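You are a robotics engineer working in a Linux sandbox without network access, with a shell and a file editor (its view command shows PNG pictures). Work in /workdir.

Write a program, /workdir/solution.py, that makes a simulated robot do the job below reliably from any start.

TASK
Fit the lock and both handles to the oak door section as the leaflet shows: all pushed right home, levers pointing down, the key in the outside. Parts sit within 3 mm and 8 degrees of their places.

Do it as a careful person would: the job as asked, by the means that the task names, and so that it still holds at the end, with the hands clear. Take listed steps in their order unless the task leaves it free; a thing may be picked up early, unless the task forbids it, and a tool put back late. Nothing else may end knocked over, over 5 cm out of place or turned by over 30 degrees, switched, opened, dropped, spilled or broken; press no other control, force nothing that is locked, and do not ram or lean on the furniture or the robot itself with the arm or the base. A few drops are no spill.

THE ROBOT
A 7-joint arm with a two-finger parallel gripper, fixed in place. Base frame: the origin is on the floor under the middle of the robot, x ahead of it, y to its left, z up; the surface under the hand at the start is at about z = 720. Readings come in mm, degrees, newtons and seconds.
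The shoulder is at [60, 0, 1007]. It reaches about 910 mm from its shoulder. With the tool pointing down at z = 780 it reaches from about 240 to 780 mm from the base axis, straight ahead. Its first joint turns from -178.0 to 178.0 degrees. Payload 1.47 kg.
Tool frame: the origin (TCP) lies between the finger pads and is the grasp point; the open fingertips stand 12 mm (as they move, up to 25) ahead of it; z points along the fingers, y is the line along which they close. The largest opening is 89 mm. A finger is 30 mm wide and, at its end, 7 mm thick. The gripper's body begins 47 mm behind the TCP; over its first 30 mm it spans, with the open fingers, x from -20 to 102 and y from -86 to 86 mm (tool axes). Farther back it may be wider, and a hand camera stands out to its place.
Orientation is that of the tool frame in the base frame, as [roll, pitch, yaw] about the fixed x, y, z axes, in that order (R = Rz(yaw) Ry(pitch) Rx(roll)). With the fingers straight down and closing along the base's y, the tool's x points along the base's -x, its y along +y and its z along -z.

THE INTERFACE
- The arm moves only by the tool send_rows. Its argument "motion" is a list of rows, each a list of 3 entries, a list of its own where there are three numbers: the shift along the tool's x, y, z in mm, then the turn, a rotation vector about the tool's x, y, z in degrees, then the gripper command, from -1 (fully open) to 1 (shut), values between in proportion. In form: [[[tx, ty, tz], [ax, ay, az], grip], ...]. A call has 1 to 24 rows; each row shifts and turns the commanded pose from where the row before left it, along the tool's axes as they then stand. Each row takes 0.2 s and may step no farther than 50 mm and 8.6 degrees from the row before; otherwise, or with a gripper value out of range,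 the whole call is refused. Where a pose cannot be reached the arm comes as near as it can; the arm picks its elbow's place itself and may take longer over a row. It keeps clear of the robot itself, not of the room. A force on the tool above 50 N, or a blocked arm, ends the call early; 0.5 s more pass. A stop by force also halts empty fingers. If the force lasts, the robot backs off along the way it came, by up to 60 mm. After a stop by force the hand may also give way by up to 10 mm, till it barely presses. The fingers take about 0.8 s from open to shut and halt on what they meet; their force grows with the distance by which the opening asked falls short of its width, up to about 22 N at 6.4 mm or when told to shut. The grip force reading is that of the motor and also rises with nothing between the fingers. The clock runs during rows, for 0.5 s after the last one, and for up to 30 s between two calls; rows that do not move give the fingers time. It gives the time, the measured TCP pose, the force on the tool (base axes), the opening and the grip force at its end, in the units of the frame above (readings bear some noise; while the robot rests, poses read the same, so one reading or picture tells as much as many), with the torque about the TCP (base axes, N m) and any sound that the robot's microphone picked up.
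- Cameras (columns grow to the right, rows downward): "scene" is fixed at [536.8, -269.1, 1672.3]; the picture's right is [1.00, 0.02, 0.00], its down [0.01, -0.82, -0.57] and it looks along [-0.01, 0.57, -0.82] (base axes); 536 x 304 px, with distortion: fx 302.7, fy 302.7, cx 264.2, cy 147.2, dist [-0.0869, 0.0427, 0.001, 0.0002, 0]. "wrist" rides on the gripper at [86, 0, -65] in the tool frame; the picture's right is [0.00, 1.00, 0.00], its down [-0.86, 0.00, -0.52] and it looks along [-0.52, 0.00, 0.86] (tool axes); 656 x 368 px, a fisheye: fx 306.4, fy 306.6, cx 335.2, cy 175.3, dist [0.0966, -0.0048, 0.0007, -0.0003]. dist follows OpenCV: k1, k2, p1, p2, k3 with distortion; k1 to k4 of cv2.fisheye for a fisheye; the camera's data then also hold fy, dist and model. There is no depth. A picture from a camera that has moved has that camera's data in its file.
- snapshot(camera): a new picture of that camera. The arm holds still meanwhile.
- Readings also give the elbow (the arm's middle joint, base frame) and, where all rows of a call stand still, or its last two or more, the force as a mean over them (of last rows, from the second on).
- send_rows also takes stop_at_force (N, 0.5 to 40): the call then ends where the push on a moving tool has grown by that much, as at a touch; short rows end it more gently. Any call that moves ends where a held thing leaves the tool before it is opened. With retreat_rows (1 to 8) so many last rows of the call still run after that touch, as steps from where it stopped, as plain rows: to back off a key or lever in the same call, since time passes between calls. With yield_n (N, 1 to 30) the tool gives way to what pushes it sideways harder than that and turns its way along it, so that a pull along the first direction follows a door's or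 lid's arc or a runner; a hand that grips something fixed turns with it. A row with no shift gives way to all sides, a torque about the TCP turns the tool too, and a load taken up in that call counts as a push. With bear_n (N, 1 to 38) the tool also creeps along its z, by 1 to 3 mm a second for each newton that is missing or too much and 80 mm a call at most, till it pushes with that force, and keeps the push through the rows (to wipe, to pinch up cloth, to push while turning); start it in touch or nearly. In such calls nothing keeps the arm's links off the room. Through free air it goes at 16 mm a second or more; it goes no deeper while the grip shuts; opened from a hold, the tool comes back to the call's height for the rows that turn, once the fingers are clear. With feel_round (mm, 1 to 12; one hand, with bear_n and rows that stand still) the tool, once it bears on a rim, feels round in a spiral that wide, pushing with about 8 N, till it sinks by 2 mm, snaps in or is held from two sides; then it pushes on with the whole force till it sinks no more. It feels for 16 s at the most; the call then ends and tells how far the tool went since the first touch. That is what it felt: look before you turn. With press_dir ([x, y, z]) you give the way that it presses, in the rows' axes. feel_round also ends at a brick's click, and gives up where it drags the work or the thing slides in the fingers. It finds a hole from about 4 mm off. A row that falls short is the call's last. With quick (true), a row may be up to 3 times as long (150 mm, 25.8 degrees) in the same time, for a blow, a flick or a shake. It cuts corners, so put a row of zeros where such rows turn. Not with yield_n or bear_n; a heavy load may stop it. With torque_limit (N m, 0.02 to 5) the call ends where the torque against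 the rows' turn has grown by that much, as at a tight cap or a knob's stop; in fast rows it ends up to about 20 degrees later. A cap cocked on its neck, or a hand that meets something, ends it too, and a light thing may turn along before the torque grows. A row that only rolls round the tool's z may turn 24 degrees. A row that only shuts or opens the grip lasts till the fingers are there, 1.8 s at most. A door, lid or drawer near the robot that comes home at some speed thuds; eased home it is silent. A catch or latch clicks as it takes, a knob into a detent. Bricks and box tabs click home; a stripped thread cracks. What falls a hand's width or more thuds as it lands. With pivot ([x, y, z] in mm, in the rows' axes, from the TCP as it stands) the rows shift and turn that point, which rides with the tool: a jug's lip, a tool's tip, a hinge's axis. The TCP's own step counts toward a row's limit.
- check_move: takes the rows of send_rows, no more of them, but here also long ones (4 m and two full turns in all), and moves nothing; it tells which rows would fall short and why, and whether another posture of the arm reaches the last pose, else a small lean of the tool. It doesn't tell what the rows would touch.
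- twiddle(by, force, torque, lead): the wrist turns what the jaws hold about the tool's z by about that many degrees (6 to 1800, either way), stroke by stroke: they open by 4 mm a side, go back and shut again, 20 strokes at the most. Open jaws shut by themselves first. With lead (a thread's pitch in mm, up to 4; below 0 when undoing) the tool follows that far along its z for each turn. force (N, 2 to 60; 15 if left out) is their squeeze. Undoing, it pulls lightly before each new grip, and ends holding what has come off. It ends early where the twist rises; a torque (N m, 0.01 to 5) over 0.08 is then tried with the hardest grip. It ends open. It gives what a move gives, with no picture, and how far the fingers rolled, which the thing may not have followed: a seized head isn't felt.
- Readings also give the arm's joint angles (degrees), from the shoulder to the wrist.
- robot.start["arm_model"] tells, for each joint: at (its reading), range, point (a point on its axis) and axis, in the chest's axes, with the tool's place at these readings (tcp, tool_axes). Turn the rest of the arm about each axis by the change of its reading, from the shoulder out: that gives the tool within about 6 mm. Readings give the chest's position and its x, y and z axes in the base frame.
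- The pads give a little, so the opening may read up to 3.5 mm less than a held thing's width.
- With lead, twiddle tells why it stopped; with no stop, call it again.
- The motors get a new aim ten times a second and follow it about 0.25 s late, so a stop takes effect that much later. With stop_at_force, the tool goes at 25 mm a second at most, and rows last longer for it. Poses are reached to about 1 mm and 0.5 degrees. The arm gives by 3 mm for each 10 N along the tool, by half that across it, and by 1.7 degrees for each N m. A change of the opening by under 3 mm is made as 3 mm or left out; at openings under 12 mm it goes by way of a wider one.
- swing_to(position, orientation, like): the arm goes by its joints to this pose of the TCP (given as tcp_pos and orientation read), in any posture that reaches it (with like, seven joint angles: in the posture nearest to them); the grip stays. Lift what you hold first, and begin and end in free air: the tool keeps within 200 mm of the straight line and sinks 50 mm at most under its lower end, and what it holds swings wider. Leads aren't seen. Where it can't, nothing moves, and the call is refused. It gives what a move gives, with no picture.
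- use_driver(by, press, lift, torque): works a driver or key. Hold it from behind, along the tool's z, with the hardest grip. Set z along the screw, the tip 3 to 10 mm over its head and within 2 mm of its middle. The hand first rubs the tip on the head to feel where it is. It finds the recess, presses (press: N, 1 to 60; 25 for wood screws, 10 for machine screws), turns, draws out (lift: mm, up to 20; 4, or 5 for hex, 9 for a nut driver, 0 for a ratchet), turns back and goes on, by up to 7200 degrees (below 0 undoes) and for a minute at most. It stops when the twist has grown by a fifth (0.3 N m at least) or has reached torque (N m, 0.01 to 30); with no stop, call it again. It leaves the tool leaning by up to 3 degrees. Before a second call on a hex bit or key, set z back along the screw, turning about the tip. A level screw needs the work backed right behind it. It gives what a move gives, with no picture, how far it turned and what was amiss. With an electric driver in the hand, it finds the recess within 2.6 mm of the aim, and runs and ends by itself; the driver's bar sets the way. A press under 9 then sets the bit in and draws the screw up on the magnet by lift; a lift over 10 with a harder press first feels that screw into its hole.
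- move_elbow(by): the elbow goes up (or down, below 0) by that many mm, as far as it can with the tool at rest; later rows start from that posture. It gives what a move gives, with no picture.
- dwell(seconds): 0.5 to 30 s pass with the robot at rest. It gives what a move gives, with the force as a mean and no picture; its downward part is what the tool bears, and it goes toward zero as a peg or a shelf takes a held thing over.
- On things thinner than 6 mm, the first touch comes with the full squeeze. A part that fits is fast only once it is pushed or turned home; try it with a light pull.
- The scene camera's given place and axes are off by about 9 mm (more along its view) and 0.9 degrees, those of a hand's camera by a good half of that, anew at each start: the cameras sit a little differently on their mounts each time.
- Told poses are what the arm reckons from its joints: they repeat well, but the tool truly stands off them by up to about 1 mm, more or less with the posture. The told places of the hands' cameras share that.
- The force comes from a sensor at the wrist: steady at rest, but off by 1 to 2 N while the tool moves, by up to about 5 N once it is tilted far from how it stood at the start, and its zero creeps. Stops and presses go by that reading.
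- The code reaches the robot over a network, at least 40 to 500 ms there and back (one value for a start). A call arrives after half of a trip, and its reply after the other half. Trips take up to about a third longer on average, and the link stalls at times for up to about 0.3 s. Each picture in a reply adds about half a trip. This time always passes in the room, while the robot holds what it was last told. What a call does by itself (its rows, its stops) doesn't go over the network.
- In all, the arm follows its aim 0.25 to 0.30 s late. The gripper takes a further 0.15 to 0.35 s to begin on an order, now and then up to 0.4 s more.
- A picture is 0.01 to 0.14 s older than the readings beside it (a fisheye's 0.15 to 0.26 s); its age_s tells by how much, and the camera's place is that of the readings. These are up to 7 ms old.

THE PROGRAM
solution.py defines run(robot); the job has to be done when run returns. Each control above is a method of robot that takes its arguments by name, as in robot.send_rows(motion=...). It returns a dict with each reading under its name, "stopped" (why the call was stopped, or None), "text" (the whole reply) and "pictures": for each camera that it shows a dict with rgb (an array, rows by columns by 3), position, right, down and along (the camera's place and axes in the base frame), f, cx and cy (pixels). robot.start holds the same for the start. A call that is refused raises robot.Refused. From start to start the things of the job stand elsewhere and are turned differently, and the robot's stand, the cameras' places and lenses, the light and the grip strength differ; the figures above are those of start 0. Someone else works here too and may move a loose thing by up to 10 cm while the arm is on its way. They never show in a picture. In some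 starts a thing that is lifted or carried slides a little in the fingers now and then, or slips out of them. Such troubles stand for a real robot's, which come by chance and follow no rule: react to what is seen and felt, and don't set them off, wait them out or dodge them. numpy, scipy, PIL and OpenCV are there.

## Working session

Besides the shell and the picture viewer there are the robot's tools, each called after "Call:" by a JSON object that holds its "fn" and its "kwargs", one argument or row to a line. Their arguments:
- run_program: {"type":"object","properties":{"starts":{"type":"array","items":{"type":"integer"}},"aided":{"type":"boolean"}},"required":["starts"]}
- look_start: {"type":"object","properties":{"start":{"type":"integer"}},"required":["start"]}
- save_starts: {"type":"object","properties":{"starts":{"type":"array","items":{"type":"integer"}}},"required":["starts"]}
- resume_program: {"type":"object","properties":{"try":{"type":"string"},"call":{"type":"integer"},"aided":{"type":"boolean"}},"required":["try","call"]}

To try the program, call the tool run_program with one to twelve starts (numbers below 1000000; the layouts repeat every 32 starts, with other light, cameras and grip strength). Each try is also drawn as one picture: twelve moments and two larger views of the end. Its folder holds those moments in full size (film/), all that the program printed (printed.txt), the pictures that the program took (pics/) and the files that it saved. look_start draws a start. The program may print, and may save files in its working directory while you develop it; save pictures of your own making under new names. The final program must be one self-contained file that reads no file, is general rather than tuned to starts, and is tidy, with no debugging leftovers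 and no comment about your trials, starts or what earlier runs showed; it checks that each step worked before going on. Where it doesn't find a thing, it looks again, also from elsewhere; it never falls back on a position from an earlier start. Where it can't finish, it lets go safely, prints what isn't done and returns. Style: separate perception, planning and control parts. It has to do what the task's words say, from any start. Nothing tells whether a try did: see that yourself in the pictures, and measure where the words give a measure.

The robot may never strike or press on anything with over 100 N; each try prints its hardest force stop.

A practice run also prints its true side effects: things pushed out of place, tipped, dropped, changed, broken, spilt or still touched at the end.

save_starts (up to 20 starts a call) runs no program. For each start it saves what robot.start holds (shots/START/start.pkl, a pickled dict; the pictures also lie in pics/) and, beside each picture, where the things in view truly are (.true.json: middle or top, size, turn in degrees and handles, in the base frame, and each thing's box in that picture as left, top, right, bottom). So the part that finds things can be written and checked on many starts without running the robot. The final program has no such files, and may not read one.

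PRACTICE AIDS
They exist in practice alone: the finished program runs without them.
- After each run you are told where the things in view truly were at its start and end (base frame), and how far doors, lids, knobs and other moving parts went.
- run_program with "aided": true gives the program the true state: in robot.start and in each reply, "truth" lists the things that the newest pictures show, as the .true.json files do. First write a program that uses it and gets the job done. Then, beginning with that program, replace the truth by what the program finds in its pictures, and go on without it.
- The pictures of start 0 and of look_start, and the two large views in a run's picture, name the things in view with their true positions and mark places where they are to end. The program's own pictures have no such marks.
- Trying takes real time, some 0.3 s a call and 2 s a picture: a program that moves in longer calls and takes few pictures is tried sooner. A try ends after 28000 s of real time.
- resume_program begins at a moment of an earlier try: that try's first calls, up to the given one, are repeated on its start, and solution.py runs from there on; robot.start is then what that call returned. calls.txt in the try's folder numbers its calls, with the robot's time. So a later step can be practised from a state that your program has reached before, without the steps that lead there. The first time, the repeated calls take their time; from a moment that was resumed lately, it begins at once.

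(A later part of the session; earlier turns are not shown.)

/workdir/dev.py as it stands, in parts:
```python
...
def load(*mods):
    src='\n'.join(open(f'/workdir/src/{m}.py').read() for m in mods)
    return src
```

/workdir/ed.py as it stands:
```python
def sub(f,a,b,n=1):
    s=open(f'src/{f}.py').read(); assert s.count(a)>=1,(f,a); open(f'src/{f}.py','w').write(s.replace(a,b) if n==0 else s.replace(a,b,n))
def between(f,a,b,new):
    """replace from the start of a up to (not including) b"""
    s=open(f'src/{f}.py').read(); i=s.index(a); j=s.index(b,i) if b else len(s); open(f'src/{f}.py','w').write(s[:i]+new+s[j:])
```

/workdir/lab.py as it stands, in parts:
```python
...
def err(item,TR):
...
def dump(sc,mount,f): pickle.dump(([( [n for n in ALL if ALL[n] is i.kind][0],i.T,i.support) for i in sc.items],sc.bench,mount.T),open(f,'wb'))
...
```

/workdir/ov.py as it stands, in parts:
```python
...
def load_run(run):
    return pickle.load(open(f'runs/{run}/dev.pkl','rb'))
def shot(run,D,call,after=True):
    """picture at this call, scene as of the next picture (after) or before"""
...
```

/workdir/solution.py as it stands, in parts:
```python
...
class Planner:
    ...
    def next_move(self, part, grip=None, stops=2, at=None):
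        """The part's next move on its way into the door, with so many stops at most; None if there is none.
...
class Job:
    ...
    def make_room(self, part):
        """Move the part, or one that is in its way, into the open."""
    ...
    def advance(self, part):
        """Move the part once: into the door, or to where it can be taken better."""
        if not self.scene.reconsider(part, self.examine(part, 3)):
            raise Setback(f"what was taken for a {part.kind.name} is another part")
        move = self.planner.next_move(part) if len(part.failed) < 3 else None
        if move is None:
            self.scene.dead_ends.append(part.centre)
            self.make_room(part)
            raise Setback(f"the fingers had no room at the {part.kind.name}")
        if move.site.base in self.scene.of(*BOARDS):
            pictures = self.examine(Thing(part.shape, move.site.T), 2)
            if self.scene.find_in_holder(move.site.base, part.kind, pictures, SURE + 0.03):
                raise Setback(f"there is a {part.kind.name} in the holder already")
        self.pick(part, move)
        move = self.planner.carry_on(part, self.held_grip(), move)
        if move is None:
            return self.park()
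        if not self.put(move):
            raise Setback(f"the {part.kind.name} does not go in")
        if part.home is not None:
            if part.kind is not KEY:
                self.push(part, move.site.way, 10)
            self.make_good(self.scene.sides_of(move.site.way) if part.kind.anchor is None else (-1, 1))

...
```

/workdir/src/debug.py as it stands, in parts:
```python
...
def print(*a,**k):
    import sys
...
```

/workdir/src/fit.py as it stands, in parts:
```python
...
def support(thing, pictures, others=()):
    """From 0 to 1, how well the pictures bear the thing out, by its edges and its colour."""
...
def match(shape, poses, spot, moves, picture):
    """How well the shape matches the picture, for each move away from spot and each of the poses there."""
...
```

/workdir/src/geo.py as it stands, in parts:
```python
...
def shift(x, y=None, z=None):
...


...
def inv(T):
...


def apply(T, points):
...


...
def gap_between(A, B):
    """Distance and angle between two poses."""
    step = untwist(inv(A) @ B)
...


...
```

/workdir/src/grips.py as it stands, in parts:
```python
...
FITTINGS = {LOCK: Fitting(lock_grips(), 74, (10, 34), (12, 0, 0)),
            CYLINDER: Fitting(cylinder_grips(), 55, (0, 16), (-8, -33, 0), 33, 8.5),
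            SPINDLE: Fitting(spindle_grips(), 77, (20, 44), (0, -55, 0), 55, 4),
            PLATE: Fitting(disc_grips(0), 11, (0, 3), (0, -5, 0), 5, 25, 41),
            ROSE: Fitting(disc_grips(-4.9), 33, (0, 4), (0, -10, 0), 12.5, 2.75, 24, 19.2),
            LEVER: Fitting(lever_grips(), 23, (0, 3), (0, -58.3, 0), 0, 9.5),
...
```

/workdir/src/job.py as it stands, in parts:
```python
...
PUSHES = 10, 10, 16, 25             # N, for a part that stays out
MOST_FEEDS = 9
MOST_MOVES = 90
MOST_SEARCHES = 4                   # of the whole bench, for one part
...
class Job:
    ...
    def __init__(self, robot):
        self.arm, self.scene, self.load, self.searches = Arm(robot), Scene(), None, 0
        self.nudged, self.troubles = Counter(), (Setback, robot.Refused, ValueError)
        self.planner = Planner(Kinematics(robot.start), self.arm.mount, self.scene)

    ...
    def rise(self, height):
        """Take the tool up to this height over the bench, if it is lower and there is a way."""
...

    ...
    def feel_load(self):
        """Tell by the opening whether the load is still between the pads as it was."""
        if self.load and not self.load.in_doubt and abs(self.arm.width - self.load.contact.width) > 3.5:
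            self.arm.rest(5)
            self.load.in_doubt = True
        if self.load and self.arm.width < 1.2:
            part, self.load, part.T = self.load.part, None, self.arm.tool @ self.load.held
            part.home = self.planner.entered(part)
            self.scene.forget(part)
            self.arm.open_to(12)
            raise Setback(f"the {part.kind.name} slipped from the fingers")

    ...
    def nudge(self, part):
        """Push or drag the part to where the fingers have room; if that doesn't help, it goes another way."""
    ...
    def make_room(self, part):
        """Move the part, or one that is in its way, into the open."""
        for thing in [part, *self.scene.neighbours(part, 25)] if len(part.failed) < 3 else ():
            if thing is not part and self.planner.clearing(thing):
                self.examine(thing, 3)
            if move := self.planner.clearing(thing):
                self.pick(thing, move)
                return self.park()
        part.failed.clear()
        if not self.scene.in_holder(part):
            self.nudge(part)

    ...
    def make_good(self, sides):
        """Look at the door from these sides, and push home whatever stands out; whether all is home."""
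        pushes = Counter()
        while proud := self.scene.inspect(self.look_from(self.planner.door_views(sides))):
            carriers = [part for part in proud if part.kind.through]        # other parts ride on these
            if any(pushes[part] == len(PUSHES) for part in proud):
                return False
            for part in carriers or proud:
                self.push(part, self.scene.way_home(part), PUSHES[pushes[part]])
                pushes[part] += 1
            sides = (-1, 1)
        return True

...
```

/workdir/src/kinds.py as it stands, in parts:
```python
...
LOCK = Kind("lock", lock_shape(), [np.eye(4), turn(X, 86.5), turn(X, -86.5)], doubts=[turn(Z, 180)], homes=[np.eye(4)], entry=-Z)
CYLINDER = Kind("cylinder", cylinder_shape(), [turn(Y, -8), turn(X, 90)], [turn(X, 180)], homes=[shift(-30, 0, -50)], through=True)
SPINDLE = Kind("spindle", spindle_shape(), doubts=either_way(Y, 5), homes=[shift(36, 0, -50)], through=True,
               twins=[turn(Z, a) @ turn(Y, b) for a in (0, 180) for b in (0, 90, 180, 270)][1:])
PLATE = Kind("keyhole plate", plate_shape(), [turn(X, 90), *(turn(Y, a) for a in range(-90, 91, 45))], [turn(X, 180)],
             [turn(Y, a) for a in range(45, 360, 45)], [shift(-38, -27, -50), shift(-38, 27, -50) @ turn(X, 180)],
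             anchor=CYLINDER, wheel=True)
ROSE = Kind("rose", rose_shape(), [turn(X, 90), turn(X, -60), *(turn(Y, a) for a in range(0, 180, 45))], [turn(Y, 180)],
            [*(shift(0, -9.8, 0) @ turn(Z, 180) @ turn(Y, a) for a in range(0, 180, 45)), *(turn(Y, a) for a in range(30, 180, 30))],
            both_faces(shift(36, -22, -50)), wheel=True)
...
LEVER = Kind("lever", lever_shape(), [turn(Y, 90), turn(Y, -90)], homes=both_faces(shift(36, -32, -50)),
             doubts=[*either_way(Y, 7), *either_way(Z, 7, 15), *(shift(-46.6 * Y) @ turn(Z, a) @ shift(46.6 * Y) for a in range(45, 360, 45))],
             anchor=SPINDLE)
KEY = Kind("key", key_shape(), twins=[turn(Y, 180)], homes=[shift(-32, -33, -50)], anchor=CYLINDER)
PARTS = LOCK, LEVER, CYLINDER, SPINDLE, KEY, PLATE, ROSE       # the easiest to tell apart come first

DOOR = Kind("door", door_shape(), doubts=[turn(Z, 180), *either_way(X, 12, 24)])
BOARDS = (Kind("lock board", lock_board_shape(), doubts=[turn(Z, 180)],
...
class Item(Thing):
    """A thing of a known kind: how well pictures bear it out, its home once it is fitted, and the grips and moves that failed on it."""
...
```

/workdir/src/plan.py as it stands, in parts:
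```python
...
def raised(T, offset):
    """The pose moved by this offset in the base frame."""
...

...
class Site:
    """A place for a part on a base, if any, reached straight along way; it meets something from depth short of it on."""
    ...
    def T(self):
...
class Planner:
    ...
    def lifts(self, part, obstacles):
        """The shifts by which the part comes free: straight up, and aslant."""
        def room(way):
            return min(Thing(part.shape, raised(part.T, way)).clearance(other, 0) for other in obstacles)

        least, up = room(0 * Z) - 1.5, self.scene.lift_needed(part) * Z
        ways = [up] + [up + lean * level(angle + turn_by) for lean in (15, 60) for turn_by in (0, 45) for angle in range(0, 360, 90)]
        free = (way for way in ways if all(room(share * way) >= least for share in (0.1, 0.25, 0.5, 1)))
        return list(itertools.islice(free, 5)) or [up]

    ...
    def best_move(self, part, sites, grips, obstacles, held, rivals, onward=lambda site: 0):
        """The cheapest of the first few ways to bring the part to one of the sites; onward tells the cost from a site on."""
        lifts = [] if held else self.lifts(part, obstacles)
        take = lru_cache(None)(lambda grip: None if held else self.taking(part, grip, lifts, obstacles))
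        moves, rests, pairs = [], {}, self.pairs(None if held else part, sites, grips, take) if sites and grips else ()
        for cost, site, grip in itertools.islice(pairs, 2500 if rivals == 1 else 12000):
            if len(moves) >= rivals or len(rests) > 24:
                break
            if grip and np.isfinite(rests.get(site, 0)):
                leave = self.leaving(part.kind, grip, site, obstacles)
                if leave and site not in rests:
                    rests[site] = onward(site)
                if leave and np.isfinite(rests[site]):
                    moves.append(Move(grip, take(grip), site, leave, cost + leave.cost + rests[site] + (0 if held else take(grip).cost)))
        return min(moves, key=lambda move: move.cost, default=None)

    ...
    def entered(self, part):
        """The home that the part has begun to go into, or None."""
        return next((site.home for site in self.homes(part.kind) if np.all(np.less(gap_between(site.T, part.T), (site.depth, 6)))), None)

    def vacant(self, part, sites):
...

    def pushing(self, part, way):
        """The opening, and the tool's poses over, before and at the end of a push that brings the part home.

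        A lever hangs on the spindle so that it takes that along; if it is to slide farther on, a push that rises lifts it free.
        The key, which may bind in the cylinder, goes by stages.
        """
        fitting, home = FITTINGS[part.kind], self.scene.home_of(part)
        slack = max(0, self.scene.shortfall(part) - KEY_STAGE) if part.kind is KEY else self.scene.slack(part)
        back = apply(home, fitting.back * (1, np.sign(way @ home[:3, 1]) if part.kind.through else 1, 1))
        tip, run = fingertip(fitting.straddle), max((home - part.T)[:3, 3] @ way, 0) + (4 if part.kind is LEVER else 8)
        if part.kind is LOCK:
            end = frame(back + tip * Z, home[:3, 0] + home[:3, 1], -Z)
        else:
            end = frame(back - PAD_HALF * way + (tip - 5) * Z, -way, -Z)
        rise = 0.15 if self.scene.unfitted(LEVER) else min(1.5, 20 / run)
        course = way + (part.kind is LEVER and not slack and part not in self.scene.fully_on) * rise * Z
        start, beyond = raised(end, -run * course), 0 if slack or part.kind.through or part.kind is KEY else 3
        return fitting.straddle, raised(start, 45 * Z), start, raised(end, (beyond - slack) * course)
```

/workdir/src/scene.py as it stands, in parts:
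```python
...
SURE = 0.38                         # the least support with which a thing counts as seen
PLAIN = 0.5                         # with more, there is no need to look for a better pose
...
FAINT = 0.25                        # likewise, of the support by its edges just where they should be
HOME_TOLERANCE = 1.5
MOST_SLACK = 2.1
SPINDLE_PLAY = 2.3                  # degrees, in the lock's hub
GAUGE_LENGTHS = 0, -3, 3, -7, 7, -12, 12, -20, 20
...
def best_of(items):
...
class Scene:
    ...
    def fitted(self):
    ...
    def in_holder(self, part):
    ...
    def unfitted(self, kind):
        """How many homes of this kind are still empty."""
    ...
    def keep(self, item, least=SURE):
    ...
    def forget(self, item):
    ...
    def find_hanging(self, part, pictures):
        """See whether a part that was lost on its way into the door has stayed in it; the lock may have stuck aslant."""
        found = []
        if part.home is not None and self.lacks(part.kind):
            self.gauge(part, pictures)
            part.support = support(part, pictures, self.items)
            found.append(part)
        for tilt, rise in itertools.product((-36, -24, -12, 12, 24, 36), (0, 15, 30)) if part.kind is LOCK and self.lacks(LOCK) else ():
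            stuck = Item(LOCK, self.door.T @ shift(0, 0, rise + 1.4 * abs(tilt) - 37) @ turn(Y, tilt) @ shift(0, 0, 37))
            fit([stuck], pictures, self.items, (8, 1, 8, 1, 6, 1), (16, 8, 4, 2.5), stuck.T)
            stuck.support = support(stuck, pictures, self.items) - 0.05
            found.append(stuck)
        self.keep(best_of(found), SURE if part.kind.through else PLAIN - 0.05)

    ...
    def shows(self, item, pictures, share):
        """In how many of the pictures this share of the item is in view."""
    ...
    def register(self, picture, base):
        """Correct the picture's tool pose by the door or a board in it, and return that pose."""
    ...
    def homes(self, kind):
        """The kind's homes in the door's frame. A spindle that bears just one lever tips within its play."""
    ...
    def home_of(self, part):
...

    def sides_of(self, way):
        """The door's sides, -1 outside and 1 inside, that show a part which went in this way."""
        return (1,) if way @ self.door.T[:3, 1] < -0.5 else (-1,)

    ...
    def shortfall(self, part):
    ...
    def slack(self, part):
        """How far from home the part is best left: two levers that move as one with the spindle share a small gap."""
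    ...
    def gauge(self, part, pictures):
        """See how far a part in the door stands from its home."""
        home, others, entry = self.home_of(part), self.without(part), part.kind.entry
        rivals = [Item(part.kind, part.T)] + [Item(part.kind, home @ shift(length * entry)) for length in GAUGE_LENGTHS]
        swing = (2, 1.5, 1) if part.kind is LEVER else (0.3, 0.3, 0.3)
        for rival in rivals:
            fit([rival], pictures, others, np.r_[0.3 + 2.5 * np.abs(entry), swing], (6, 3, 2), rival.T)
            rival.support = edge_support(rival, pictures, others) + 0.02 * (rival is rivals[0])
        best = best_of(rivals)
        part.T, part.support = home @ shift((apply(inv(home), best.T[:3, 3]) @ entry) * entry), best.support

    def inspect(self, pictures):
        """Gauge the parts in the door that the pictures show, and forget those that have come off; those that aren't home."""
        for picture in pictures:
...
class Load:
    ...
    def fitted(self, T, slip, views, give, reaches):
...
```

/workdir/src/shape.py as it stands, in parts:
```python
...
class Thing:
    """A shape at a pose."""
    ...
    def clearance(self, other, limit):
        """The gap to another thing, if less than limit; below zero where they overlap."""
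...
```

View /workdir/ov.png

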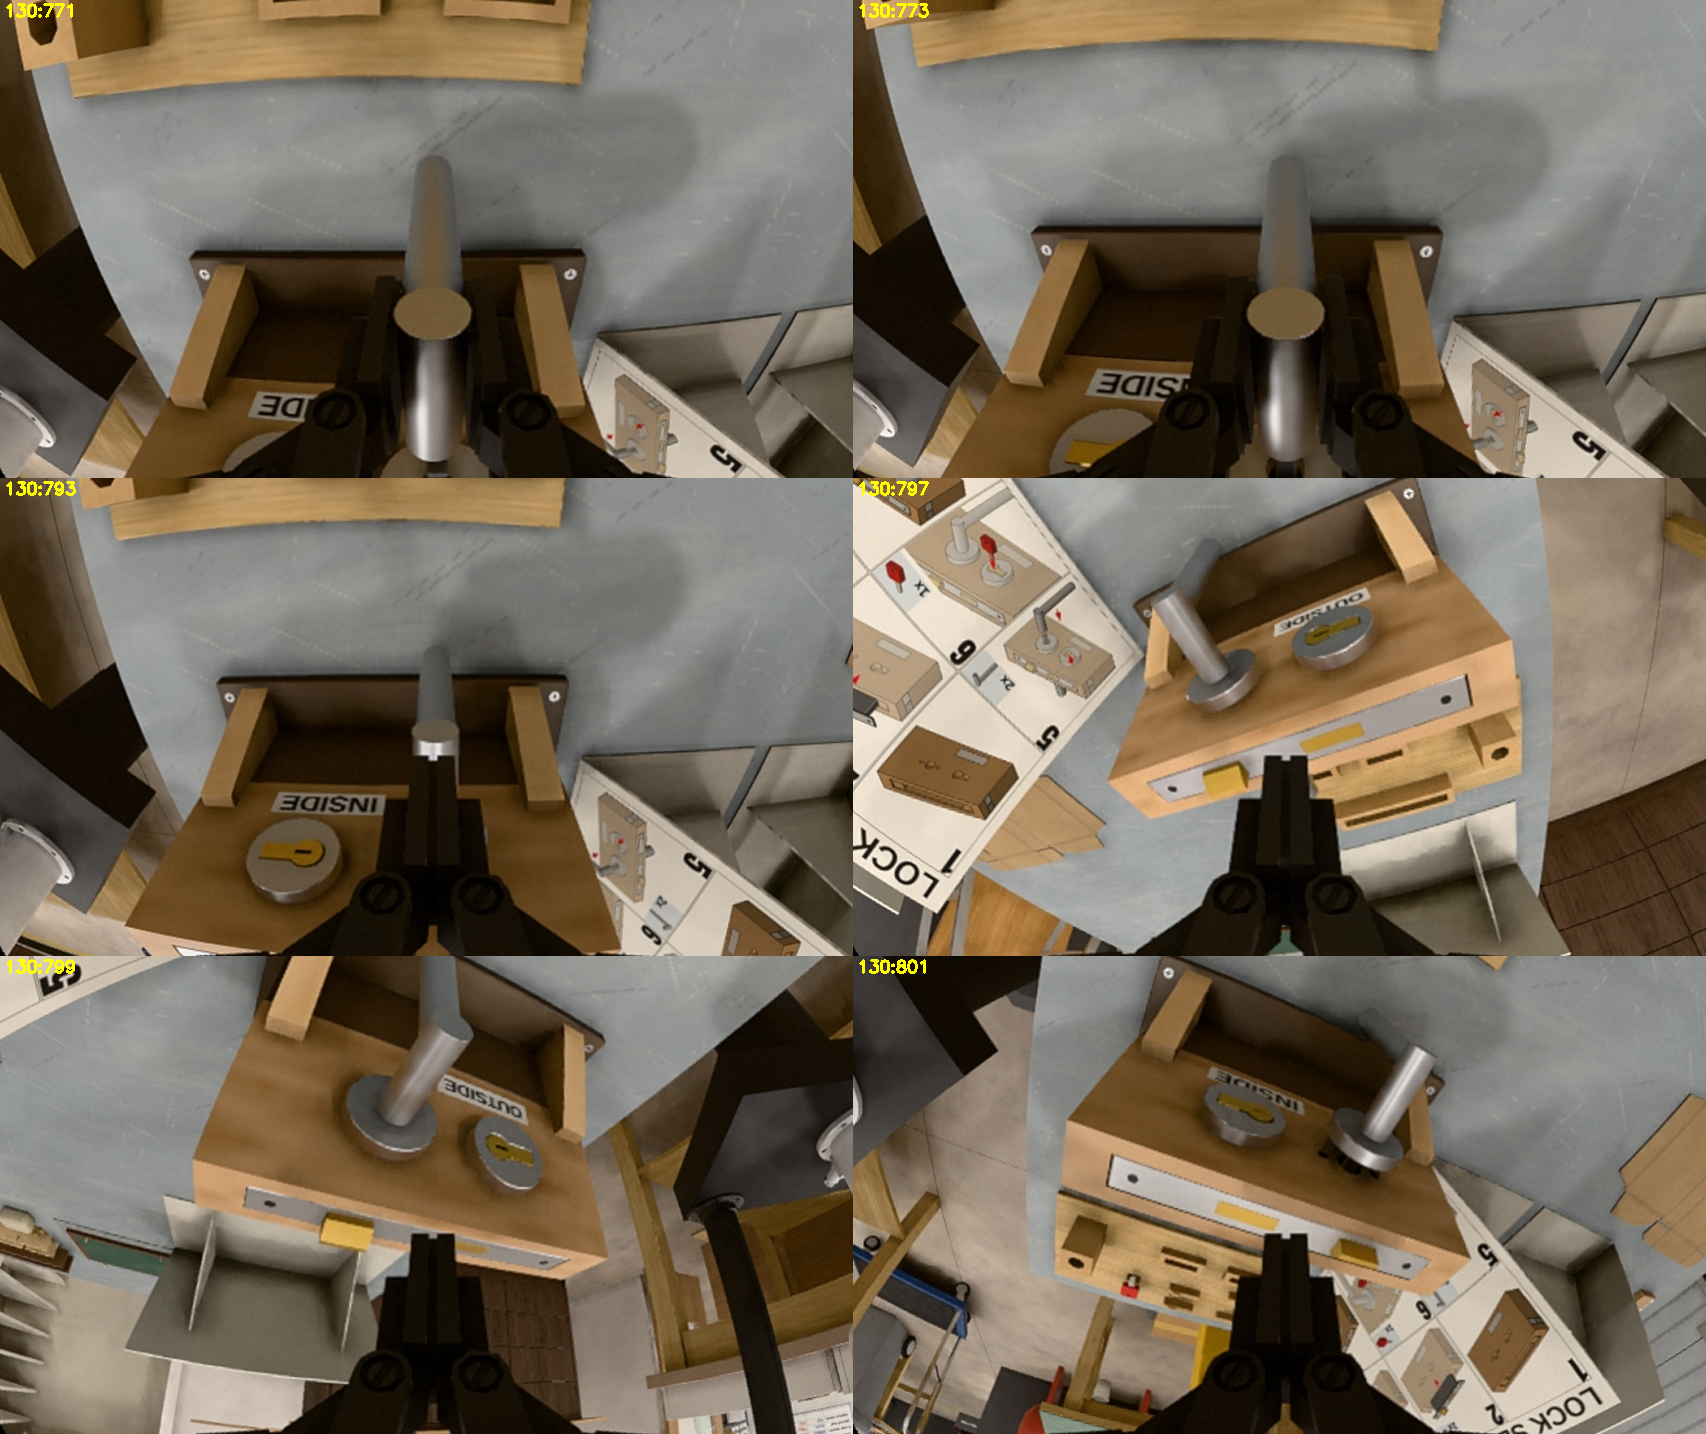

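```bash
cd /workdir && sed -n 775,795p runs/053_start130/calls.txt | cut -c1-260; cat > t93.py <<'E'
from ov import *
run=sys.argv[1]; D=load_run(run); a,b=int(sys.argv[2]),int(sys.argv[3])
door=D['shots'][-1]['state']['items'][0][1]; R=door[:3,:3]
lock=[x['centre'] for s in D['shots'] for x in s['truth'] if x['name']=='sash lock'][-1]
last={}
for s in D['shots']:
    if a<=s['call']<=b:
        for x in s['truth']:
            d=(np.array(x['centre'])-lock)@R
            if x['name'] in('lever rose','steel lever','square spindle') and abs(d[1])<110 and abs(d[0])<70:
                key=x['name'],d[1]>0 or 'spin' in x['name']; row=f"{d.round(1)} yaw {x.get('yaw')} tilt {x.get('tilt')} {x.get('foot_top_z')}"
                if last.get(key)!=row: print(s['call'],x['name'],row); last[key]=row
E
python3 t93.py 053_start130 420 845; sed -n 127,152p src/models.py; ls runs/053_start130 runs/053_start130/film
```

```text
775 1501.2 s send_rows
776 1505.0 s send_rows
777 1506.5 s send_rows
778 1508.3 s send_rows
779 1509.7 s send_rows
780 1510.9 s send_rows
781 1511.8 s send_rows
782 1512.8 s send_rows
783 1513.8 s send_rows
784 1514.8 s send_rows
785 1515.8 s send_rows
786 1518.0 s send_rows
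787 1519.0 s send_rows
788 1521.0 s send_rows
789 1522.8 s send_rows
790 1524.3 s send_rows
791 1525.3 s send_rows
792 1527.7 s send_rows
793 1527.9 s snapshot
794 1531.1 s send_rows
795 1532.9 s send_rows
427 square spindle [ 36.8  -1.4 -19. ] yaw 135.0 tilt 0 [856.0, 864.0]
427 steel lever [ -16.4  -65.9 -140.9] yaw -8.0 tilt 99 [719.0, 757.0]
447 lever rose [ 0.  26.9 52. ] yaw 135.0 tilt 172 [903.0, 959.0]
466 lever rose [ 35.4  77.8 -19.1] yaw 135.0 tilt 179 [835.0, 885.0]
468 lever rose [ 36.1  58.7 -18.1] yaw 135.0 tilt 179 [836.0, 886.0]
480 lever rose [ 36.1  20.5 -19. ] yaw 135.0 tilt 178 [835.0, 885.0]
488 lever rose [ 36.1  19.1 -19. ] yaw 135.0 tilt 180 [835.0, 885.0]
518 lever rose [  0.  -29.7  53. ] yaw -44.0 tilt 8 [904.0, 960.0]
537 lever rose [ 36.  -79.9 -18. ] yaw -44.0 tilt 1 [836.0, 886.0]
539 lever rose [ 36.  -60.1 -19. ] yaw -44.0 tilt 1 [835.0, 885.0]
551 lever rose [ 36.  -21.9 -19. ] yaw -45.0 tilt 1 [835.0, 885.0]
559 lever rose [ 36.8 -21.2 -19. ] yaw -45.0 tilt 0 [835.0, 885.0]
637 steel lever [ -17.1  -65.2 -140.9] yaw -8.0 tilt 99 [719.0, 757.0]
639 steel lever [-17.1 -65.1 -95.9] yaw -8.0 tilt 99 [764.0, 802.0]
679 steel lever [ -0.  -45.3   3. ] yaw -45.0 tilt 1 [819.0, 944.0]
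690 steel lever [  36.7 -109.   -72.9] yaw -45.0 tilt 1 [744.0, 869.0]
692 steel lever [ 36.  -89.9 -72. ] yaw -45.0 tilt 1 [744.0, 869.0]
716 square spindle [ 36.1  -0.7 -19. ] yaw 135.0 tilt 2 [854.0, 866.0]
716 steel lever [ 36.7 -59.5 -75. ] yaw -45.0 tilt 4 [740.0, 868.0]
756 steel lever [-0.7 46.   6. ] yaw 135.0 tilt 2 [821.0, 948.0]
771 steel lever [ 35.3 108.8 -67.1] yaw 135.0 tilt 2 [749.0, 875.0]
773 steel lever [ 36.1  89.7 -68.1] yaw 135.0 tilt 2 [748.0, 874.0]
793 square spindle [ 36.8   5.6 -19. ] yaw 135.0 tilt 2 [854.0, 866.0]
793 lever rose [ 36.8  33.9 -22. ] yaw 135.0 tilt 172 [828.0, 885.0]
793 steel lever [ 36.7  72.1 -75.1] yaw 136.0 tilt 4 [740.0, 868.0]
793 lever rose [ 36.  -21.9 -19. ] yaw -45.0 tilt 0 [835.0, 885.0]
793 steel lever [ 36.  -64.4 -71. ] yaw -46.0 tilt 1 [746.0, 871.0]
797 lever rose [ 36.1  34.6 -22.1] yaw 135.0 tilt 172 [828.0, 885.0]
797 steel lever [ 36.7  72.1 -75.1] yaw 135.0 tilt 5 [739.0, 868.0]
797 lever rose [ 36.  -21.9 -19. ] yaw -44.0 tilt 1 [835.0, 885.0]
797 steel lever [ 36.7 -63.7 -71. ] yaw -46.0 tilt 1 [745.0, 871.0]
820 square spindle [ 36.8   8.5 -19. ] yaw 135.0 tilt 2 [854.0, 866.0]
820 lever rose [ 36.8  36.7 -23.1] yaw 135.0 tilt 171 [828.0, 885.0]
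820 steel lever [ 36.7  73.5 -76.1] yaw 135.0 tilt 5 [739.0, 868.0]
820 lever rose [ 36.8 -21.2 -19. ] yaw -45.0 tilt 0 [835.0, 885.0]
820 steel lever [ 36.  -61.6 -71. ] yaw -46.0 tilt 1 [746.0, 871.0]
829 square spindle [ 36.8   2.8 -19. ] yaw 136.0 tilt 2 [854.0, 866.0]
829 lever rose [ 35.4  32.5 -22. ] yaw 136.0 tilt 170 [827.0, 886.0]
829 steel lever [ 34.6  68.5 -75.1] yaw 138.0 tilt 5 [739.0, 868.0]
829 lever rose [ 36.  -21.9 -19. ] yaw -44.0 tilt 1 [835.0, 885.0]
829 steel lever [ 37.4 -68.7 -71. ] yaw -44.0 tilt 1 [746.0, 871.0]
837 square spindle [ 36.1   4.9 -19. ] yaw 136.0 tilt 2 [854.0, 866.0]
837 lever rose [ 35.4  31.1 -23. ] yaw 139.0 tilt 167 [826.0, 887.0]
837 steel lever [ 33.9  70.6 -76.1] yaw 138.0 tilt 5 [739.0, 868.0]
837 lever rose [ 36.  -21.9 -19. ] yaw -43.0 tilt 1 [835.0, 885.0]
837 steel lever [ 37.4 -67.2 -71. ] yaw -45.0 tilt 1 [746.0, 871.0]
def plate_shape():
    shape = Shape(2.5).tint(GREY, (-12, 0, 15), (12, 0, 15), 6).tint(GREY, (-12, 0, -15), (12, 0, -15), 6)
    shape.rod((0, 0), 24.7, -4.8, 4.8, ALONG_Y)
    for y in (-4.8, 4.8):
        shape.mark(keyhole((7.6, 0), 9.45, -17, 6), y, ALONG_Y)
    return shape


def add_pegs(shape):
    return shape.rod((-19.2, 0), 2.75, 0, 12.4, ALONG_Y).rod((19.2, 0), 2.75, 0, 12.4, ALONG_Y)


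def rose_shape():
    """Origin on the face that meets the door, the pegs towards +y."""
    shape = Shape(2.5).tint(GREY, (-12, -5, 15), (12, -5, 15), 6).tint(GREY, (-12, -5, -15), (12, -5, -15), 6)
    add_pegs(shape.rod((0, 0), 24.7, -9.8, 0, ALONG_Y))
    return shape.mark(arc((0, 0), 7.1), 0, ALONG_Y).mark(arc((0, 0), 7.1), -9.8, ALONG_Y)


def lever_shape():
    """Origin at the socket's mouth, which faces +y; the grip points along -z."""
    shape = Shape(3).tint(GREY, (0, -6, 0), (0, -50, 0), 5).tint(GREY, (0, -46.6, -12), (0, -46.6, -108), 10)
    shape.rod((0, 0), 9.3, -58.3, 0, ALONG_Y).rod((0, -46.6), 9.1, -114.5, -9.3, ALONG_Z, (True, False))
    return shape.mark(rectangle(-4.4, 4.4, -4.4, 4.4), 0, ALONG_Y, 2)


runs/053_start130:
calls.txt
dev.pkl
film
film.png
log.txt
pics
printed.txt
solution.py

runs/053_start130/film:
00_0s.png
01_75s.png
02_179s.png
03_287s.png
04_450s.png
05_864s.png
06_1074s.png
07_1477s.png
08_1818s.png
09_2236s.png
10_3065s.png
11_3304s.png
```

```bash
cd /workdir && cat t87.py | head -40; ls runs | grep -E "^05" | tr '\n' ' '; cat lab.py | head -30; grep -n "def agreement" -A14 src/cam.py
```

```text
# spindle / lever axial truth through the lever steps
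from ov import *
import glob
for run in sorted(sum([glob.glob(f'runs/{a}*') for a in sys.argv[1:]],[])):
    run=run[5:]; D=load_run(run)
    L=[l for l in open(f'runs/{run}/log.txt') if '== lever' in l]
    if not L: continue
    c0=int(L[0][1:L[0].index(']')])
    door=D['shots'][-1]['state']['items'][0][1]; out=[]; last=None
    lock=[x['centre'] for s in D['shots'] for x in s['truth'] if x['name']=='sash lock'][-1]
    for s in D['shots']:
        if s['call']<c0-12: continue
        y=lambda x:(np.array(x['centre'])-lock)@door[:3,1]
        sp=[round(y(x),1) for x in s['truth'] if x['name']=='square spindle']
        n=sum(ALLK[k] is LEVER and h is not None for k,T,su,h in s['state']['items'])
        if sp and (sp,n)!=last: out.append(f"{s['call']}/{n}:{sp[0]}"); last=(sp,n)
    lv=sorted([round(y(x),1) for x in s['truth'] if x['name']=='steel lever'] for s in D['shots'][-3:])[-1]
    print(run,' '.join(out[-7:]),'levers',lv)
050_start12 050_start39 050_start40 050_start41 050_start47 050_start54 050_start55 050_start56 050_start57 050_start60 050_start61 050_start62 051_start100 051_start101 051_start102 051_start103 051_start104 051_start105 051_start106 051_start107 051_start108 051_start109 051_start110 051_start111 052_start100 052_start68 053_start100 053_start128 053_start129 053_start130 053_start131 053_start132 053_start144 053_start145 053_start147 053_start154 053_start155 053_start159 from dev import *
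import time
from mont import mont
MODS=['geo','shape','models','cam','fit','kinds','scene','kin','grips','plan']
exec(load(*MODS))
np.set_printoptions(suppress=True,linewidth=170,precision=2)
NOMINAL=twist([86.2,0,-64.3,-24.38,-24.35,87.6])
def pictures(run,mount=None):
    S=pickle.load(open(f'runs/{run}/shots.pkl','rb')); m=Mount(NOMINAL.copy() if mount is None else mount)
    return [Picture(s,s['T'],s['width'],m) for s in S],S
def draw(p,things,scale=2,crop=None,others=(),label=''):
    im=cv2.resize(np.ascontiguousarray(p.rgb[:,:,::-1]),None,fx=scale,fy=scale,interpolation=cv2.INTER_CUBIC)
    for t in things:
        e=Edges(p,t,list(things)+list(others),2)
        if not len(e.points): continue
        w,tr=e.misses(1.0)
        for o,k in zip(e.origin,tr):
            cv2.circle(im,tuple((((o+0.5)*scale-0.5)*16).astype(int)),16,(0,255,0) if k>0.35 else (0,0,255),-1,cv2.LINE_AA,4)
    if crop is not None: im=np.ascontiguousarray(im[int(max(0,crop[1])*scale):int(crop[3]*scale),int(max(0,crop[0])*scale):int(crop[2]*scale)])
    if label and im.size: cv2.putText(im,str(label),(4,16),0,0.55,(0,255,255),2)
    return im
def truths(S):
    seen={}
    for s in S:
        for t in s.get('truth') or []: seen[(t['name'],tuple(t['centre']))]=t
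    return list(seen.values())

NAMES={'lock':'sash lock','cylinder':'lock cylinder','spindle':'square spindle','keyhole plate':'keyhole plate','rose':'lever rose','lever':'steel lever','key':'door key'}
def err(item,TR):
    return min([np.linalg.norm(item.centre-x['centre']) for x in TR if x['name']==NAMES.get(item.kind.name,item.kind.name)] or [-1])
163:    def agreement(self):
164-        """From 0 to 1, how well steps lie on the edges, on all sides of the thing, once the picture is shifted a little to suit."""
165-        ways = self.offsets - (JITTERS @ self.normals.T)[..., None]
166-        trust = (self.strengths ** 2 / (self.strengths ** 2 + 8.0 ** 2) * np.exp(-0.5 * ways ** 2)).max(2)
167-        weights = 1 / np.exp(-0.5 * cdist(self.origin, self.origin, "sqeuclidean") / 1.5 ** 2).sum(1)
168-        outward = self.normals * np.where(np.sum(self.normals * (self.origin - self.origin.mean(0)), 1) < 0, -1, 1)[:, None]
169-        sides = (heading(outward.T) % 360 // 45).astype(int)
170-        shares, trusted = np.bincount(sides, weights), np.bincount(sides, weights * trust[np.argmax(trust @ weights)])
171-        return np.average(np.cbrt(trusted / shares.clip(1e-9)), weights=shares) ** 3
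172-
173-    def slopes(self, about):
174-        """How the points move across their edges with a twist of the thing in the frame about, and of the camera."""
175-        points = apply(inv(about) @ self.thing.T, self.points)
176-        to_camera = inv(self.picture.camera) @ about
177-        local = apply(to_camera, points)
```

```bash
cd /workdir && cat > t94.py <<'E'
from ov import *
import re
out=[]
for run in sys.argv[2:]:
    D=load_run(run); calls=[s['call'] for s in D['shots']]
    for l in open(f'runs/{run}/log.txt'):
        m=re.match(r'\[(\d+)\]  inspect (\d+)',l)
        if not m or int(m[2])==0: continue
        c,n=int(m[1]),int(m[2]); ks=[k for k,x in enumerate(calls) if x<=c][-n:]
        P=[]
        for k in ks:
            p,sc,_,s=shot(run,D,calls[k],False); P.append(p)
        for p in P[:-1]: p.mount=P[-1].mount
        for p in P: sc.register(p,sc.door)
        TR=[x for k in ks for x in D['shots'][k]['truth']]
        have=lambda kind:sc.unfitted(kind)==0
        for kind,pre in ((PLATE,CYLINDER),(ROSE,SPINDLE),(LEVER,ROSE),(KEY,PLATE)):
            if not have(pre): continue
            for h in range(len(kind.homes)):
                part=next((i for i in sc.fitted() if i.kind is kind and i.home==h),None); new=part is None
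                if new:
                    part=Item(kind,sc.door.T@kind.homes[h]); part.home=h; sc.items.append(part)
                if sc.shows(part,P,0.3):
                    e=err(Item(kind,sc.home_of(part)),TR)
                    sc.gauge(part,P); off=-sc.shortfall(part)
                    out.append((run,c,kind.name,h,not new and 0<=e<25,part.support,support(part,P,sc.items),off,e,len(P)))
                if new: sc.items.remove(part)
pickle.dump(out,open(sys.argv[1],'wb'))
E
(python3 t94.py g1.pkl 053_start100 053_start128 053_start129 053_start131 053_start132 053_start144 050_start12 050_start39 > g1.txt 2>&1 &
python3 t94.py g2.pkl 053_start145 053_start147 053_start154 053_start155 053_start159 050_start40 050_start41 050_start47 > g2.txt 2>&1 ; wait); cat g1.txt g2.txt | tail; python3 - <<'E'
import pickle,numpy as np
np.set_printoptions(precision=2,suppress=True,linewidth=200)
o=pickle.load(open('/workdir/g1.pkl','rb'))+pickle.load(open('/workdir/g2.pkl','rb'))
for k in ('keyhole plate','rose','lever','key'):
    for pres in (True,False):
        r=np.array([x[5:8] for x in o if x[2]==k and x[4]==pres])
        print(k,pres,len(r))
        for j,n in enumerate(('edge','supp','off')): print('   ',n,np.percentile(r[:,j],[0,2,10,50,90,98,100]))
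E
```

```text
keyhole plate True 358
    edge [0.43 0.48 0.52 0.58 0.64 0.68 0.72]
    supp [0.25 0.38 0.44 0.5  0.57 0.62 0.66]
    off [-6.51 -5.69 -1.32 -0.34  0.    0.36  0.53]
keyhole plate False 62
    edge [0.18 0.18 0.18 0.22 0.24 0.27 0.27]
    supp [0.06 0.07 0.07 0.1  0.15 0.2  0.21]
    off [-20.63 -19.11 -13.36  -1.38   0.17   9.9    9.92]
rose True 315
    edge [0.51 0.53 0.57 0.62 0.66 0.68 0.7 ]
    supp [0.43 0.46 0.49 0.54 0.6  0.61 0.65]
    off [-1.25 -0.69  0.03  0.41  0.69  0.87  0.93]
rose False 87
    edge [0.11 0.12 0.12 0.14 0.15 0.16 0.18]
    supp [0.04 0.04 0.05 0.07 0.08 0.09 0.09]
    off [-21.54 -21.47 -21.29 -20.62 -13.52 -13.24 -13.18]
lever True 229
    edge [0.45 0.47 0.5  0.54 0.58 0.61 0.63]
    supp [0.28 0.44 0.46 0.5  0.54 0.55 0.56]
    off [-8.1  -4.   -1.44 -0.84 -0.36 -0.2  -0.07]
lever False 61
    edge [0.14 0.15 0.16 0.2  0.24 0.28 0.29]
    supp [0.05 0.07 0.07 0.1  0.13 0.16 0.16]
    off [-5.58 -3.44 -1.53 -1.12 -0.58 -0.1  13.39]
key True 75
    edge [0.42 0.44 0.61 0.66 0.69 0.7  0.72]
    supp [0.4  0.42 0.48 0.62 0.65 0.66 0.67]
    off [-18.62 -17.42 -11.5   -3.81   0.33   0.58   0.65]
key False 93
    edge [0.22 0.24 0.25 0.27 0.29 0.32 0.32]
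    supp [0.1  0.1  0.1  0.12 0.13 0.34 0.4 ]
    off [ 5.85  8.21  8.98  9.36 12.77 22.41 23.88]
```

```bash
cd /workdir && grep inspect runs/053_start130/log.txt | grep -o "^\[[0-9]*\]\|rose1 [^ ]* [^ ]*" | tr '\n' ' '; echo; grep -n "FAINT" src/*.py | cut -c1-170; sed -n 567,640p runs/053_start130/log.txt | grep -E "==|inspect|SETB" | cut -c1-250
```

```text
[99] [157] [219] [284] [354] [491] rose1 0.69 0.1(0.7) [561] [732] rose1 0.65 0.0(0.7) [804] rose1 0.56 -16.3(-14.9) [844] rose1 0.50 -12.6(-11.4) [886] rose1 0.43 -8.7(-10.7) [926] rose1 0.50 -12.0(-11.4) [944] rose1 0.59 -13.2(-12.1) [974] rose1 0.46 -9.0(-10.7) [1031] rose1 0.47 -9.1(-10.7) [1049] rose1 0.57 -12.4(-12.1) [1101] rose1 0.57 -12.0(-11.4) [1119] rose1 0.58 -13.8(-12.8) [1158] rose1 0.43 -9.1(-10.7) [1200] rose1 0.43 -9.1(-10.7) [1246] rose1 0.44 -9.0(-10.7) [1263] rose1 0.44 -9.3(-10.7) [1273] rose1 0.47 -8.8(-10.7) [1288] rose1 0.51 -13.5(-12.1) [1301] rose1 0.50 -14.5(-12.8) [1314] rose1 0.48 -15.1(-12.8) [1327] rose1 0.49 -15.2(-12.8) [1443] rose1 0.52 -15.2(-14.2) [1456] rose1 0.53 -15.2(-14.2) [1469] rose1 0.54 -15.2(-14.2) [1482] rose1 0.54 -15.7(-14.2) [1495] rose1 0.53 -15.9(-13.5) [1505] rose1 0.52 -16.0(-13.5) [1518] rose1 0.52 -16.0(-13.5) [1531] rose1 0.55 -15.9(-14.2) [1544] rose1 0.56 -15.9(-14.2) [1557] rose1 0.55 -16.1(-14.2) [1567] rose1 0.55 -16.1(-14.2) [1580] rose1 0.55 -16.2(-14.9) [1593] rose1 0.55 -16.1(-14.9) [1606] rose1 0.55 -16.1(-14.9) [1619] rose1 0.55 -16.1(-14.9) [1629] rose1 0.56 -16.2(-14.9) [1642] rose1 0.55 -16.1(-14.9) [1655] rose1 0.55 -16.1(-14.9) [1668] rose1 0.55 -16.0(-14.9) [1681] rose1 0.56 -16.1(-14.9) 
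src/scene.py:10:FAINT = 0.25                        # likewise, of the support by its edges just where they should be
src/scene.py:304:        if max(supports) < FAINT:
src/scene.py:344:        there = edge_support(seen, [picture], self.without(part)) > FAINT
src/scene.py:423:                if part.support < FAINT and part.kind not in (LOCK, CYLINDER, SPINDLE) and self.shows(part, pictures, 0.3):
[1327] == lever at [ 37. -95.  37.] clock 2609 cpu 215 wall 3088
[1369] == lever at [-153. -270.   72.] clock 2707 cpu 220 wall 3168
[1443]  inspect 4 keyhol0 0.55 -1.3(-1.0) keyhol1 0.65 -0.9(-0.8) cylind0 0.68 0.2(-0.4) spindl0 0.14 14.0(13.7) key0 0.70 -0.8(-0.7) lock0 0.71 -0.1(0.6) lever1 0.54 -14.4(-10.5) rose1 0.52 -15.2(-14.2) rose0 0.64 0.6(-0.3) lever0 0.55 -0.2(2.0) PRO
[1456]  inspect 4 keyhol0 0.54 -1.2(-1.0) keyhol1 0.63 -1.1(-0.8) cylind0 0.68 0.2(0.3) spindl0 0.11 14.0(13.7) key0 0.70 -0.7(-0.7) lock0 0.72 0.0(0.6) lever1 0.55 -15.1(-10.5) rose1 0.53 -15.2(-14.2) rose0 0.65 0.5(-0.3) lever0 0.53 -0.3(2.7) PROUD
[1469]  inspect 4 keyhol0 0.55 -1.1(-1.0) keyhol1 0.62 -1.3(-0.8) cylind0 0.68 0.5(0.3) spindl0 0.15 14.0(14.4) key0 0.71 -0.7(0.1) lock0 0.72 0.0(0.6) lever1 0.54 -15.5(-11.2) rose1 0.54 -15.2(-14.2) rose0 0.65 0.6(-0.3) lever0 0.53 -0.3(2.7) PROUD 
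[1482]  inspect 4 keyhol0 0.56 -1.0(-1.0) keyhol1 0.63 -1.4(-0.8) cylind0 0.68 0.6(1.0) spindl0 0.15 14.0(14.4) key0 0.69 -0.5(0.1) lock0 0.72 0.0(0.6) lever1 0.54 -15.6(-10.5) rose1 0.54 -15.7(-14.2) rose0 0.66 0.6(-0.3) lever0 0.58 -0.2(3.4) PROUD 
```

```bash
cd /workdir && cat build.py && cat > e1.py <<'E'
from ed import *
sub('scene','''HOME_TOLERANCE = 1.5
''','''STAYS = 0.29                        # the least mean of both kinds of support for a part that is still in the door
HOME_TOLERANCE = 1.5
''')
sub('scene','''        self.keep(best_of(found), SURE if part.kind.through else PLAIN - 0.05)''','''        self.keep(best_of(found))''')
sub('scene','''        rivals = [Item(part.kind, part.T)] + [Item(part.kind, home @ shift(length * entry)) for length in GAUGE_LENGTHS]
''','''        lengths = [length for length in GAUGE_LENGTHS if length < 10 or part.kind.through]
        rivals = [Item(part.kind, part.T)] + [Item(part.kind, home @ shift(length * entry)) for length in lengths]
''')
sub('scene','''        best = best_of(rivals)
        part.T, part.support = home @ shift((apply(inv(home), best.T[:3, 3]) @ entry) * entry), best.support
''','''        best = best_of(rivals)
        part.support = best.support
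        if best.support > FAINT:
            part.T = home @ shift((apply(inv(home), best.T[:3, 3]) @ entry) * entry)
''')
sub('scene','''                if part.support < FAINT and part.kind not in (LOCK, CYLINDER, SPINDLE) and self.shows(part, pictures, 0.3):
                    self.forget(part)
                else:
                    gauged.append(part)
''','''                in_view = part.kind in OUTER_PARTS and self.shows(part, pictures, 0.3)
                if in_view and (part.support + support(part, pictures, self.items)) / 2 < STAYS:
                    self.forget(part)
                elif part.support > FAINT:
                    gauged.append(part)
''')
sub('scene','''    def sides_of(self, way):''','''    def unseat(self, parts):
        """Note that these parts have to come off the door again, and so have those that cover them."""
        covers = [(COVERS.get(part.kind), part.home) for part in parts]
        for item in self.fitted():
            if item in parts or (item.kind, item.home) in covers:
                item.home = None

    def sides_of(self, way):''')
sub('kinds','''the easiest to tell apart come first
''','''the easiest to tell apart come first
OUTER_PARTS, COVERS = (PLATE, ROSE, LEVER, KEY), {PLATE: KEY, ROSE: LEVER}
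''')
sub('plan','''        """The shifts by which the part comes free: straight up, and aslant."""
        def room(way):
            return min(Thing(part.shape, raised(part.T, way)).clearance(other, 0) for other in obstacles)

''','''        """The shifts by which the part comes free: straight up, and aslant; or back the way it came, if it hangs on the door."""
        def room(way):
            return min(Thing(part.shape, raised(part.T, way)).clearance(other, 0) for other in obstacles)

        if (site := self.entered(part)) and site.sideways:
            return [(clear.T - part.T)[:3, 3] for clear in self.vacant(part, [Site(raised(site.T, -(site.depth + 24) * site.way))])]
''')
sub('plan','''        """The home that the part has begun to go into, or None."""
        return next((site.home for site in self.homes(part.kind) if np.all(np.less(gap_between(site.T, part.T), (site.depth, 6)))), None)
''','''        """The site in the door that the part has begun to go into, or None."""
        for site in self.homes(part.kind):
            offset, axis = (site.T - part.T)[:3, 3], part.T[:3, :3] @ part.kind.entry
            if -3 < offset @ site.way < site.depth and np.linalg.norm(np.cross(offset, site.way)) < 8 and abs(axis @ site.way) > 0.95:
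                return site
        return None
''')
sub('plan','''if sites and grips else ()''','''if sites and grips and (held or lifts) else ()''')
between('plan','''    def pushing(self, part, way):''','''        fitting, home = FITTINGS[part.kind], self.scene.home_of(part)
        slack''','''    def slope(self, part, run):
        """How steeply a push of this length has to rise.

        A lever or key droops so that it takes the spindle or cylinder along; if it is to slide farther, the fingers have to lift it.
        """
        if part.kind is KEY:
            return self.scene.shortfall(part) / 20
        if part.kind is not LEVER or self.scene.slack(part) or part in self.scene.fully_on:
            return 0.0
        return 0.15 if self.scene.unfitted(LEVER) else min(1.5, 20 / run)

    def pushing(self, part, way):
        """The opening, and the tool's poses over, before and at the end of a push that brings the part home; the key goes by stages."""
''')
sub('plan','''        rise = 0.15 if self.scene.unfitted(LEVER) else min(1.5, 20 / run)
        course = way + (part.kind is LEVER and not slack and part not in self.scene.fully_on) * rise * Z
''','''        course = way + self.slope(part, run) * Z
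''')
sub('job','''            part.home = self.planner.entered(part)
''','''            part.home = (site := self.planner.entered(part)) and site.home
''')
sub('job','''        if not self.scene.in_holder(part):
            self.nudge(part)''','''        if not self.scene.in_holder(part) and not self.planner.entered(part):
            self.nudge(part)''')
sub('job','''        """Look at the door from these sides, and push home whatever stands out; whether all is home."""
        pushes = Counter()
''','''        """Look at the door from these sides, and push home whatever stands out; whether all is home.

        What stays far out all the while is to be taken off and fitted anew.
        """
        pushes, stuck = Counter(), [part for part in self.scene.fitted() if part.kind in OUTER_PARTS]
''')
sub('job','''            if any(pushes[part] == len(PUSHES) for part in proud):
                return False
''','''            stuck = [part for part in stuck if part in self.scene.items and self.scene.shortfall(part) > FAR_OUT]
            if any(pushes[part] == len(PUSHES) for part in proud):
                self.refits.update(stuck)
                self.scene.unseat([part for part in stuck if self.refits[part] <= MOST_REFITS])
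                return False
''')
sub('job','''MOST_FEEDS = 9
''','''FAR_OUT = 3.5
MOST_FEEDS = 9
MOST_REFITS = 2                     # of a part that is stuck on the door
''')
sub('job','''        self.nudged, self.troubles = Counter(), (Setback''','''        self.nudged, self.refits, self.troubles = Counter(), Counter(), (Setback''')
E
python3 e1.py; cat ed.py; grep -n "def pushing" -A18 src/plan.py
```

```text
import sys,pickle,base64,zlib
# build.py final | build.py dev [stop=N] [run=DIR call=N]
MODS='geo shape models cam fit kinds scene kin grips plan arm job'.split()
src='\n\n'.join(open(f'src/{m}.py').read().rstrip('\n')+'\n' for m in MODS)
kw=dict(a.split('=') for a in sys.argv[2:])
if sys.argv[1]=='dev':
    res=None
    if 'run' in kw:
        D=pickle.load(open(f"runs/{kw['run']}/dev.pkl",'rb')); R=dict(D['states'][int(kw['call'])],start=D['start'])
        R['bench']=R['bench'].round(1)
        res=base64.b64encode(zlib.compress(pickle.dumps(R))).decode()
    src+=f"\nRESUME={res!r}\nSTOP={kw.get('stop')}\nCAP={kw.get('cap',3600)}\n"+open('src/debug.py').read()
    if 'extra' in kw: src+=open(kw['extra']).read()
open('solution.py','w').write(src)
def sub(f,a,b,n=1):
    s=open(f'src/{f}.py').read(); assert s.count(a)>=1,(f,a); open(f'src/{f}.py','w').write(s.replace(a,b) if n==0 else s.replace(a,b,n))
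def between(f,a,b,new):
    """replace from the start of a up to (not including) b"""
    s=open(f'src/{f}.py').read(); i=s.index(a); j=s.index(b,i) if b else len(s); open(f'src/{f}.py','w').write(s[:i]+new+s[j:])
526:    def pushing(self, part, way):
527-        """The opening, and the tool's poses over, before and at the end of a push that brings the part home; the key goes by stages."""
528-        fitting, home = FITTINGS[part.kind], self.scene.home_of(part)
529-        slack = max(0, self.scene.shortfall(part) - KEY_STAGE) if part.kind is KEY else self.scene.slack(part)
530-        back = apply(home, fitting.back * (1, np.sign(way @ home[:3, 1]) if part.kind.through else 1, 1))
531-        tip, run = fingertip(fitting.straddle), max((home - part.T)[:3, 3] @ way, 0) + (4 if part.kind is LEVER else 8)
532-        if part.kind is LOCK:
533-            end = frame(back + tip * Z, home[:3, 0] + home[:3, 1], -Z)
534-        else:
535-            end = frame(back - PAD_HALF * way + (tip - 5) * Z, -way, -Z)
536-        course = way + self.slope(part, run) * Z
537-        start, beyond = raised(end, -run * course), 0 if slack or part.kind.through or part.kind is KEY else 3
538-        return fitting.straddle, raised(start, 45 * Z), start, raised(end, (beyond - slack) * course)
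```

```bash
cd /workdir && cat > e2.py <<'E'
from ed import *
sub('plan','''if -3 < offset @ site.way < site.depth and np''','''if -3 < offset @ site.way < site.depth + 12 and np''')
sub('job','''        """Move the part once: into the door, or to where it can be taken better."""''','''        """Move the part once: into the door, off it if it is stuck there, or to where it can be taken better."""''')
sub('job','''        move = self.planner.next_move(part) if len(part.failed) < 3 else None
''','''        if self.planner.entered(part) and part.kind in OUTER_PARTS:
            return self.make_room(part)
        move = self.planner.next_move(part) if len(part.failed) < 3 else None
''')
E
python3 e2.py; python3 build.py dev run=053_start100 call=725 cap=3000; grep -c . solution.py; python3 -c "import ast;ast.parse(open('solution.py').read())"; sed -n 725,727p runs/053_start100/calls.txt
```

```text
2271
725 1226.1 s snapshot
726 1231.4 s swing_to
727 1234.3 s swing_to
```

Call:
{"fn": "resume_program", "kwargs": {
  "try": "053_start100",
  "call": 725,
  "aided": true
}}

```text
start 100: the program ran to its end; ended at 1400 s after 113 calls; force stops 0; side effects: none; picture: runs/054_start100/film.png
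truly, at the start (base frame, mm): sash lock middle [256.0, 720.0, 772.0], turned -26.0 degrees; square spindle middle [686.0, 311.0, 747.0], turned -34.0 degrees; lock cylinder middle [652.0, 243.0, 751.0], turned -34.0 degrees; lever rose middle [228.0, 533.0, 754.0], turned 17.0 degrees; keyhole plate middle [337.0, 669.0, 754.0], turned -26.0 degrees; steel lever middle [353.0, 557.0, 735.0], turned -36.0 degrees; lever rose middle [575.0, 360.0, 754.0], turned 39.0 degrees; keyhole plate middle [571.0, 274.0, 754.0], turned -34.0 degrees; steel lever middle [486.0, 180.0, 791.0], turned -34.0 degrees; door key middle [600.0, 188.0, 747.0], turned -34.0 degrees
truly, at the end (base frame, mm): sash lock middle [442.0, 435.0, 879.0], turned -45.0 degrees; lock cylinder middle [415.0, 408.0, 860.0], turned -45.0 degrees; lever rose middle [482.0, 446.0, 860.0], turned -45.0 degrees; keyhole plate middle [395.0, 428.0, 859.0], turned -45.0 degrees; steel lever middle [426.0, 503.0, 806.0], turned 135.0 degrees; lever rose middle [453.0, 475.0, 860.0], turned 135.0 degrees; keyhole plate middle [435.0, 389.0, 859.0], turned -45.0 degrees; steel lever middle [510.0, 417.0, 806.0], turned -46.0 degrees; door key middle [444.0, 389.0, 859.0], turned -45.0 degrees; lock board middle [288.0, 671.0, 752.0], turned -26.0 degrees; leaflet middle [785.0, 455.0, 853.0], turned -45.0 degrees; cylinder board middle [597.0, 232.0, 752.0], turned -34.0 degrees
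truly, parts that move: brown sample box lid flap turns from 90 (shut) to 0 (open) degrees: 0 at the start, 0 to 0 on the way, 0 at the end
All parts are fitted and home.
```

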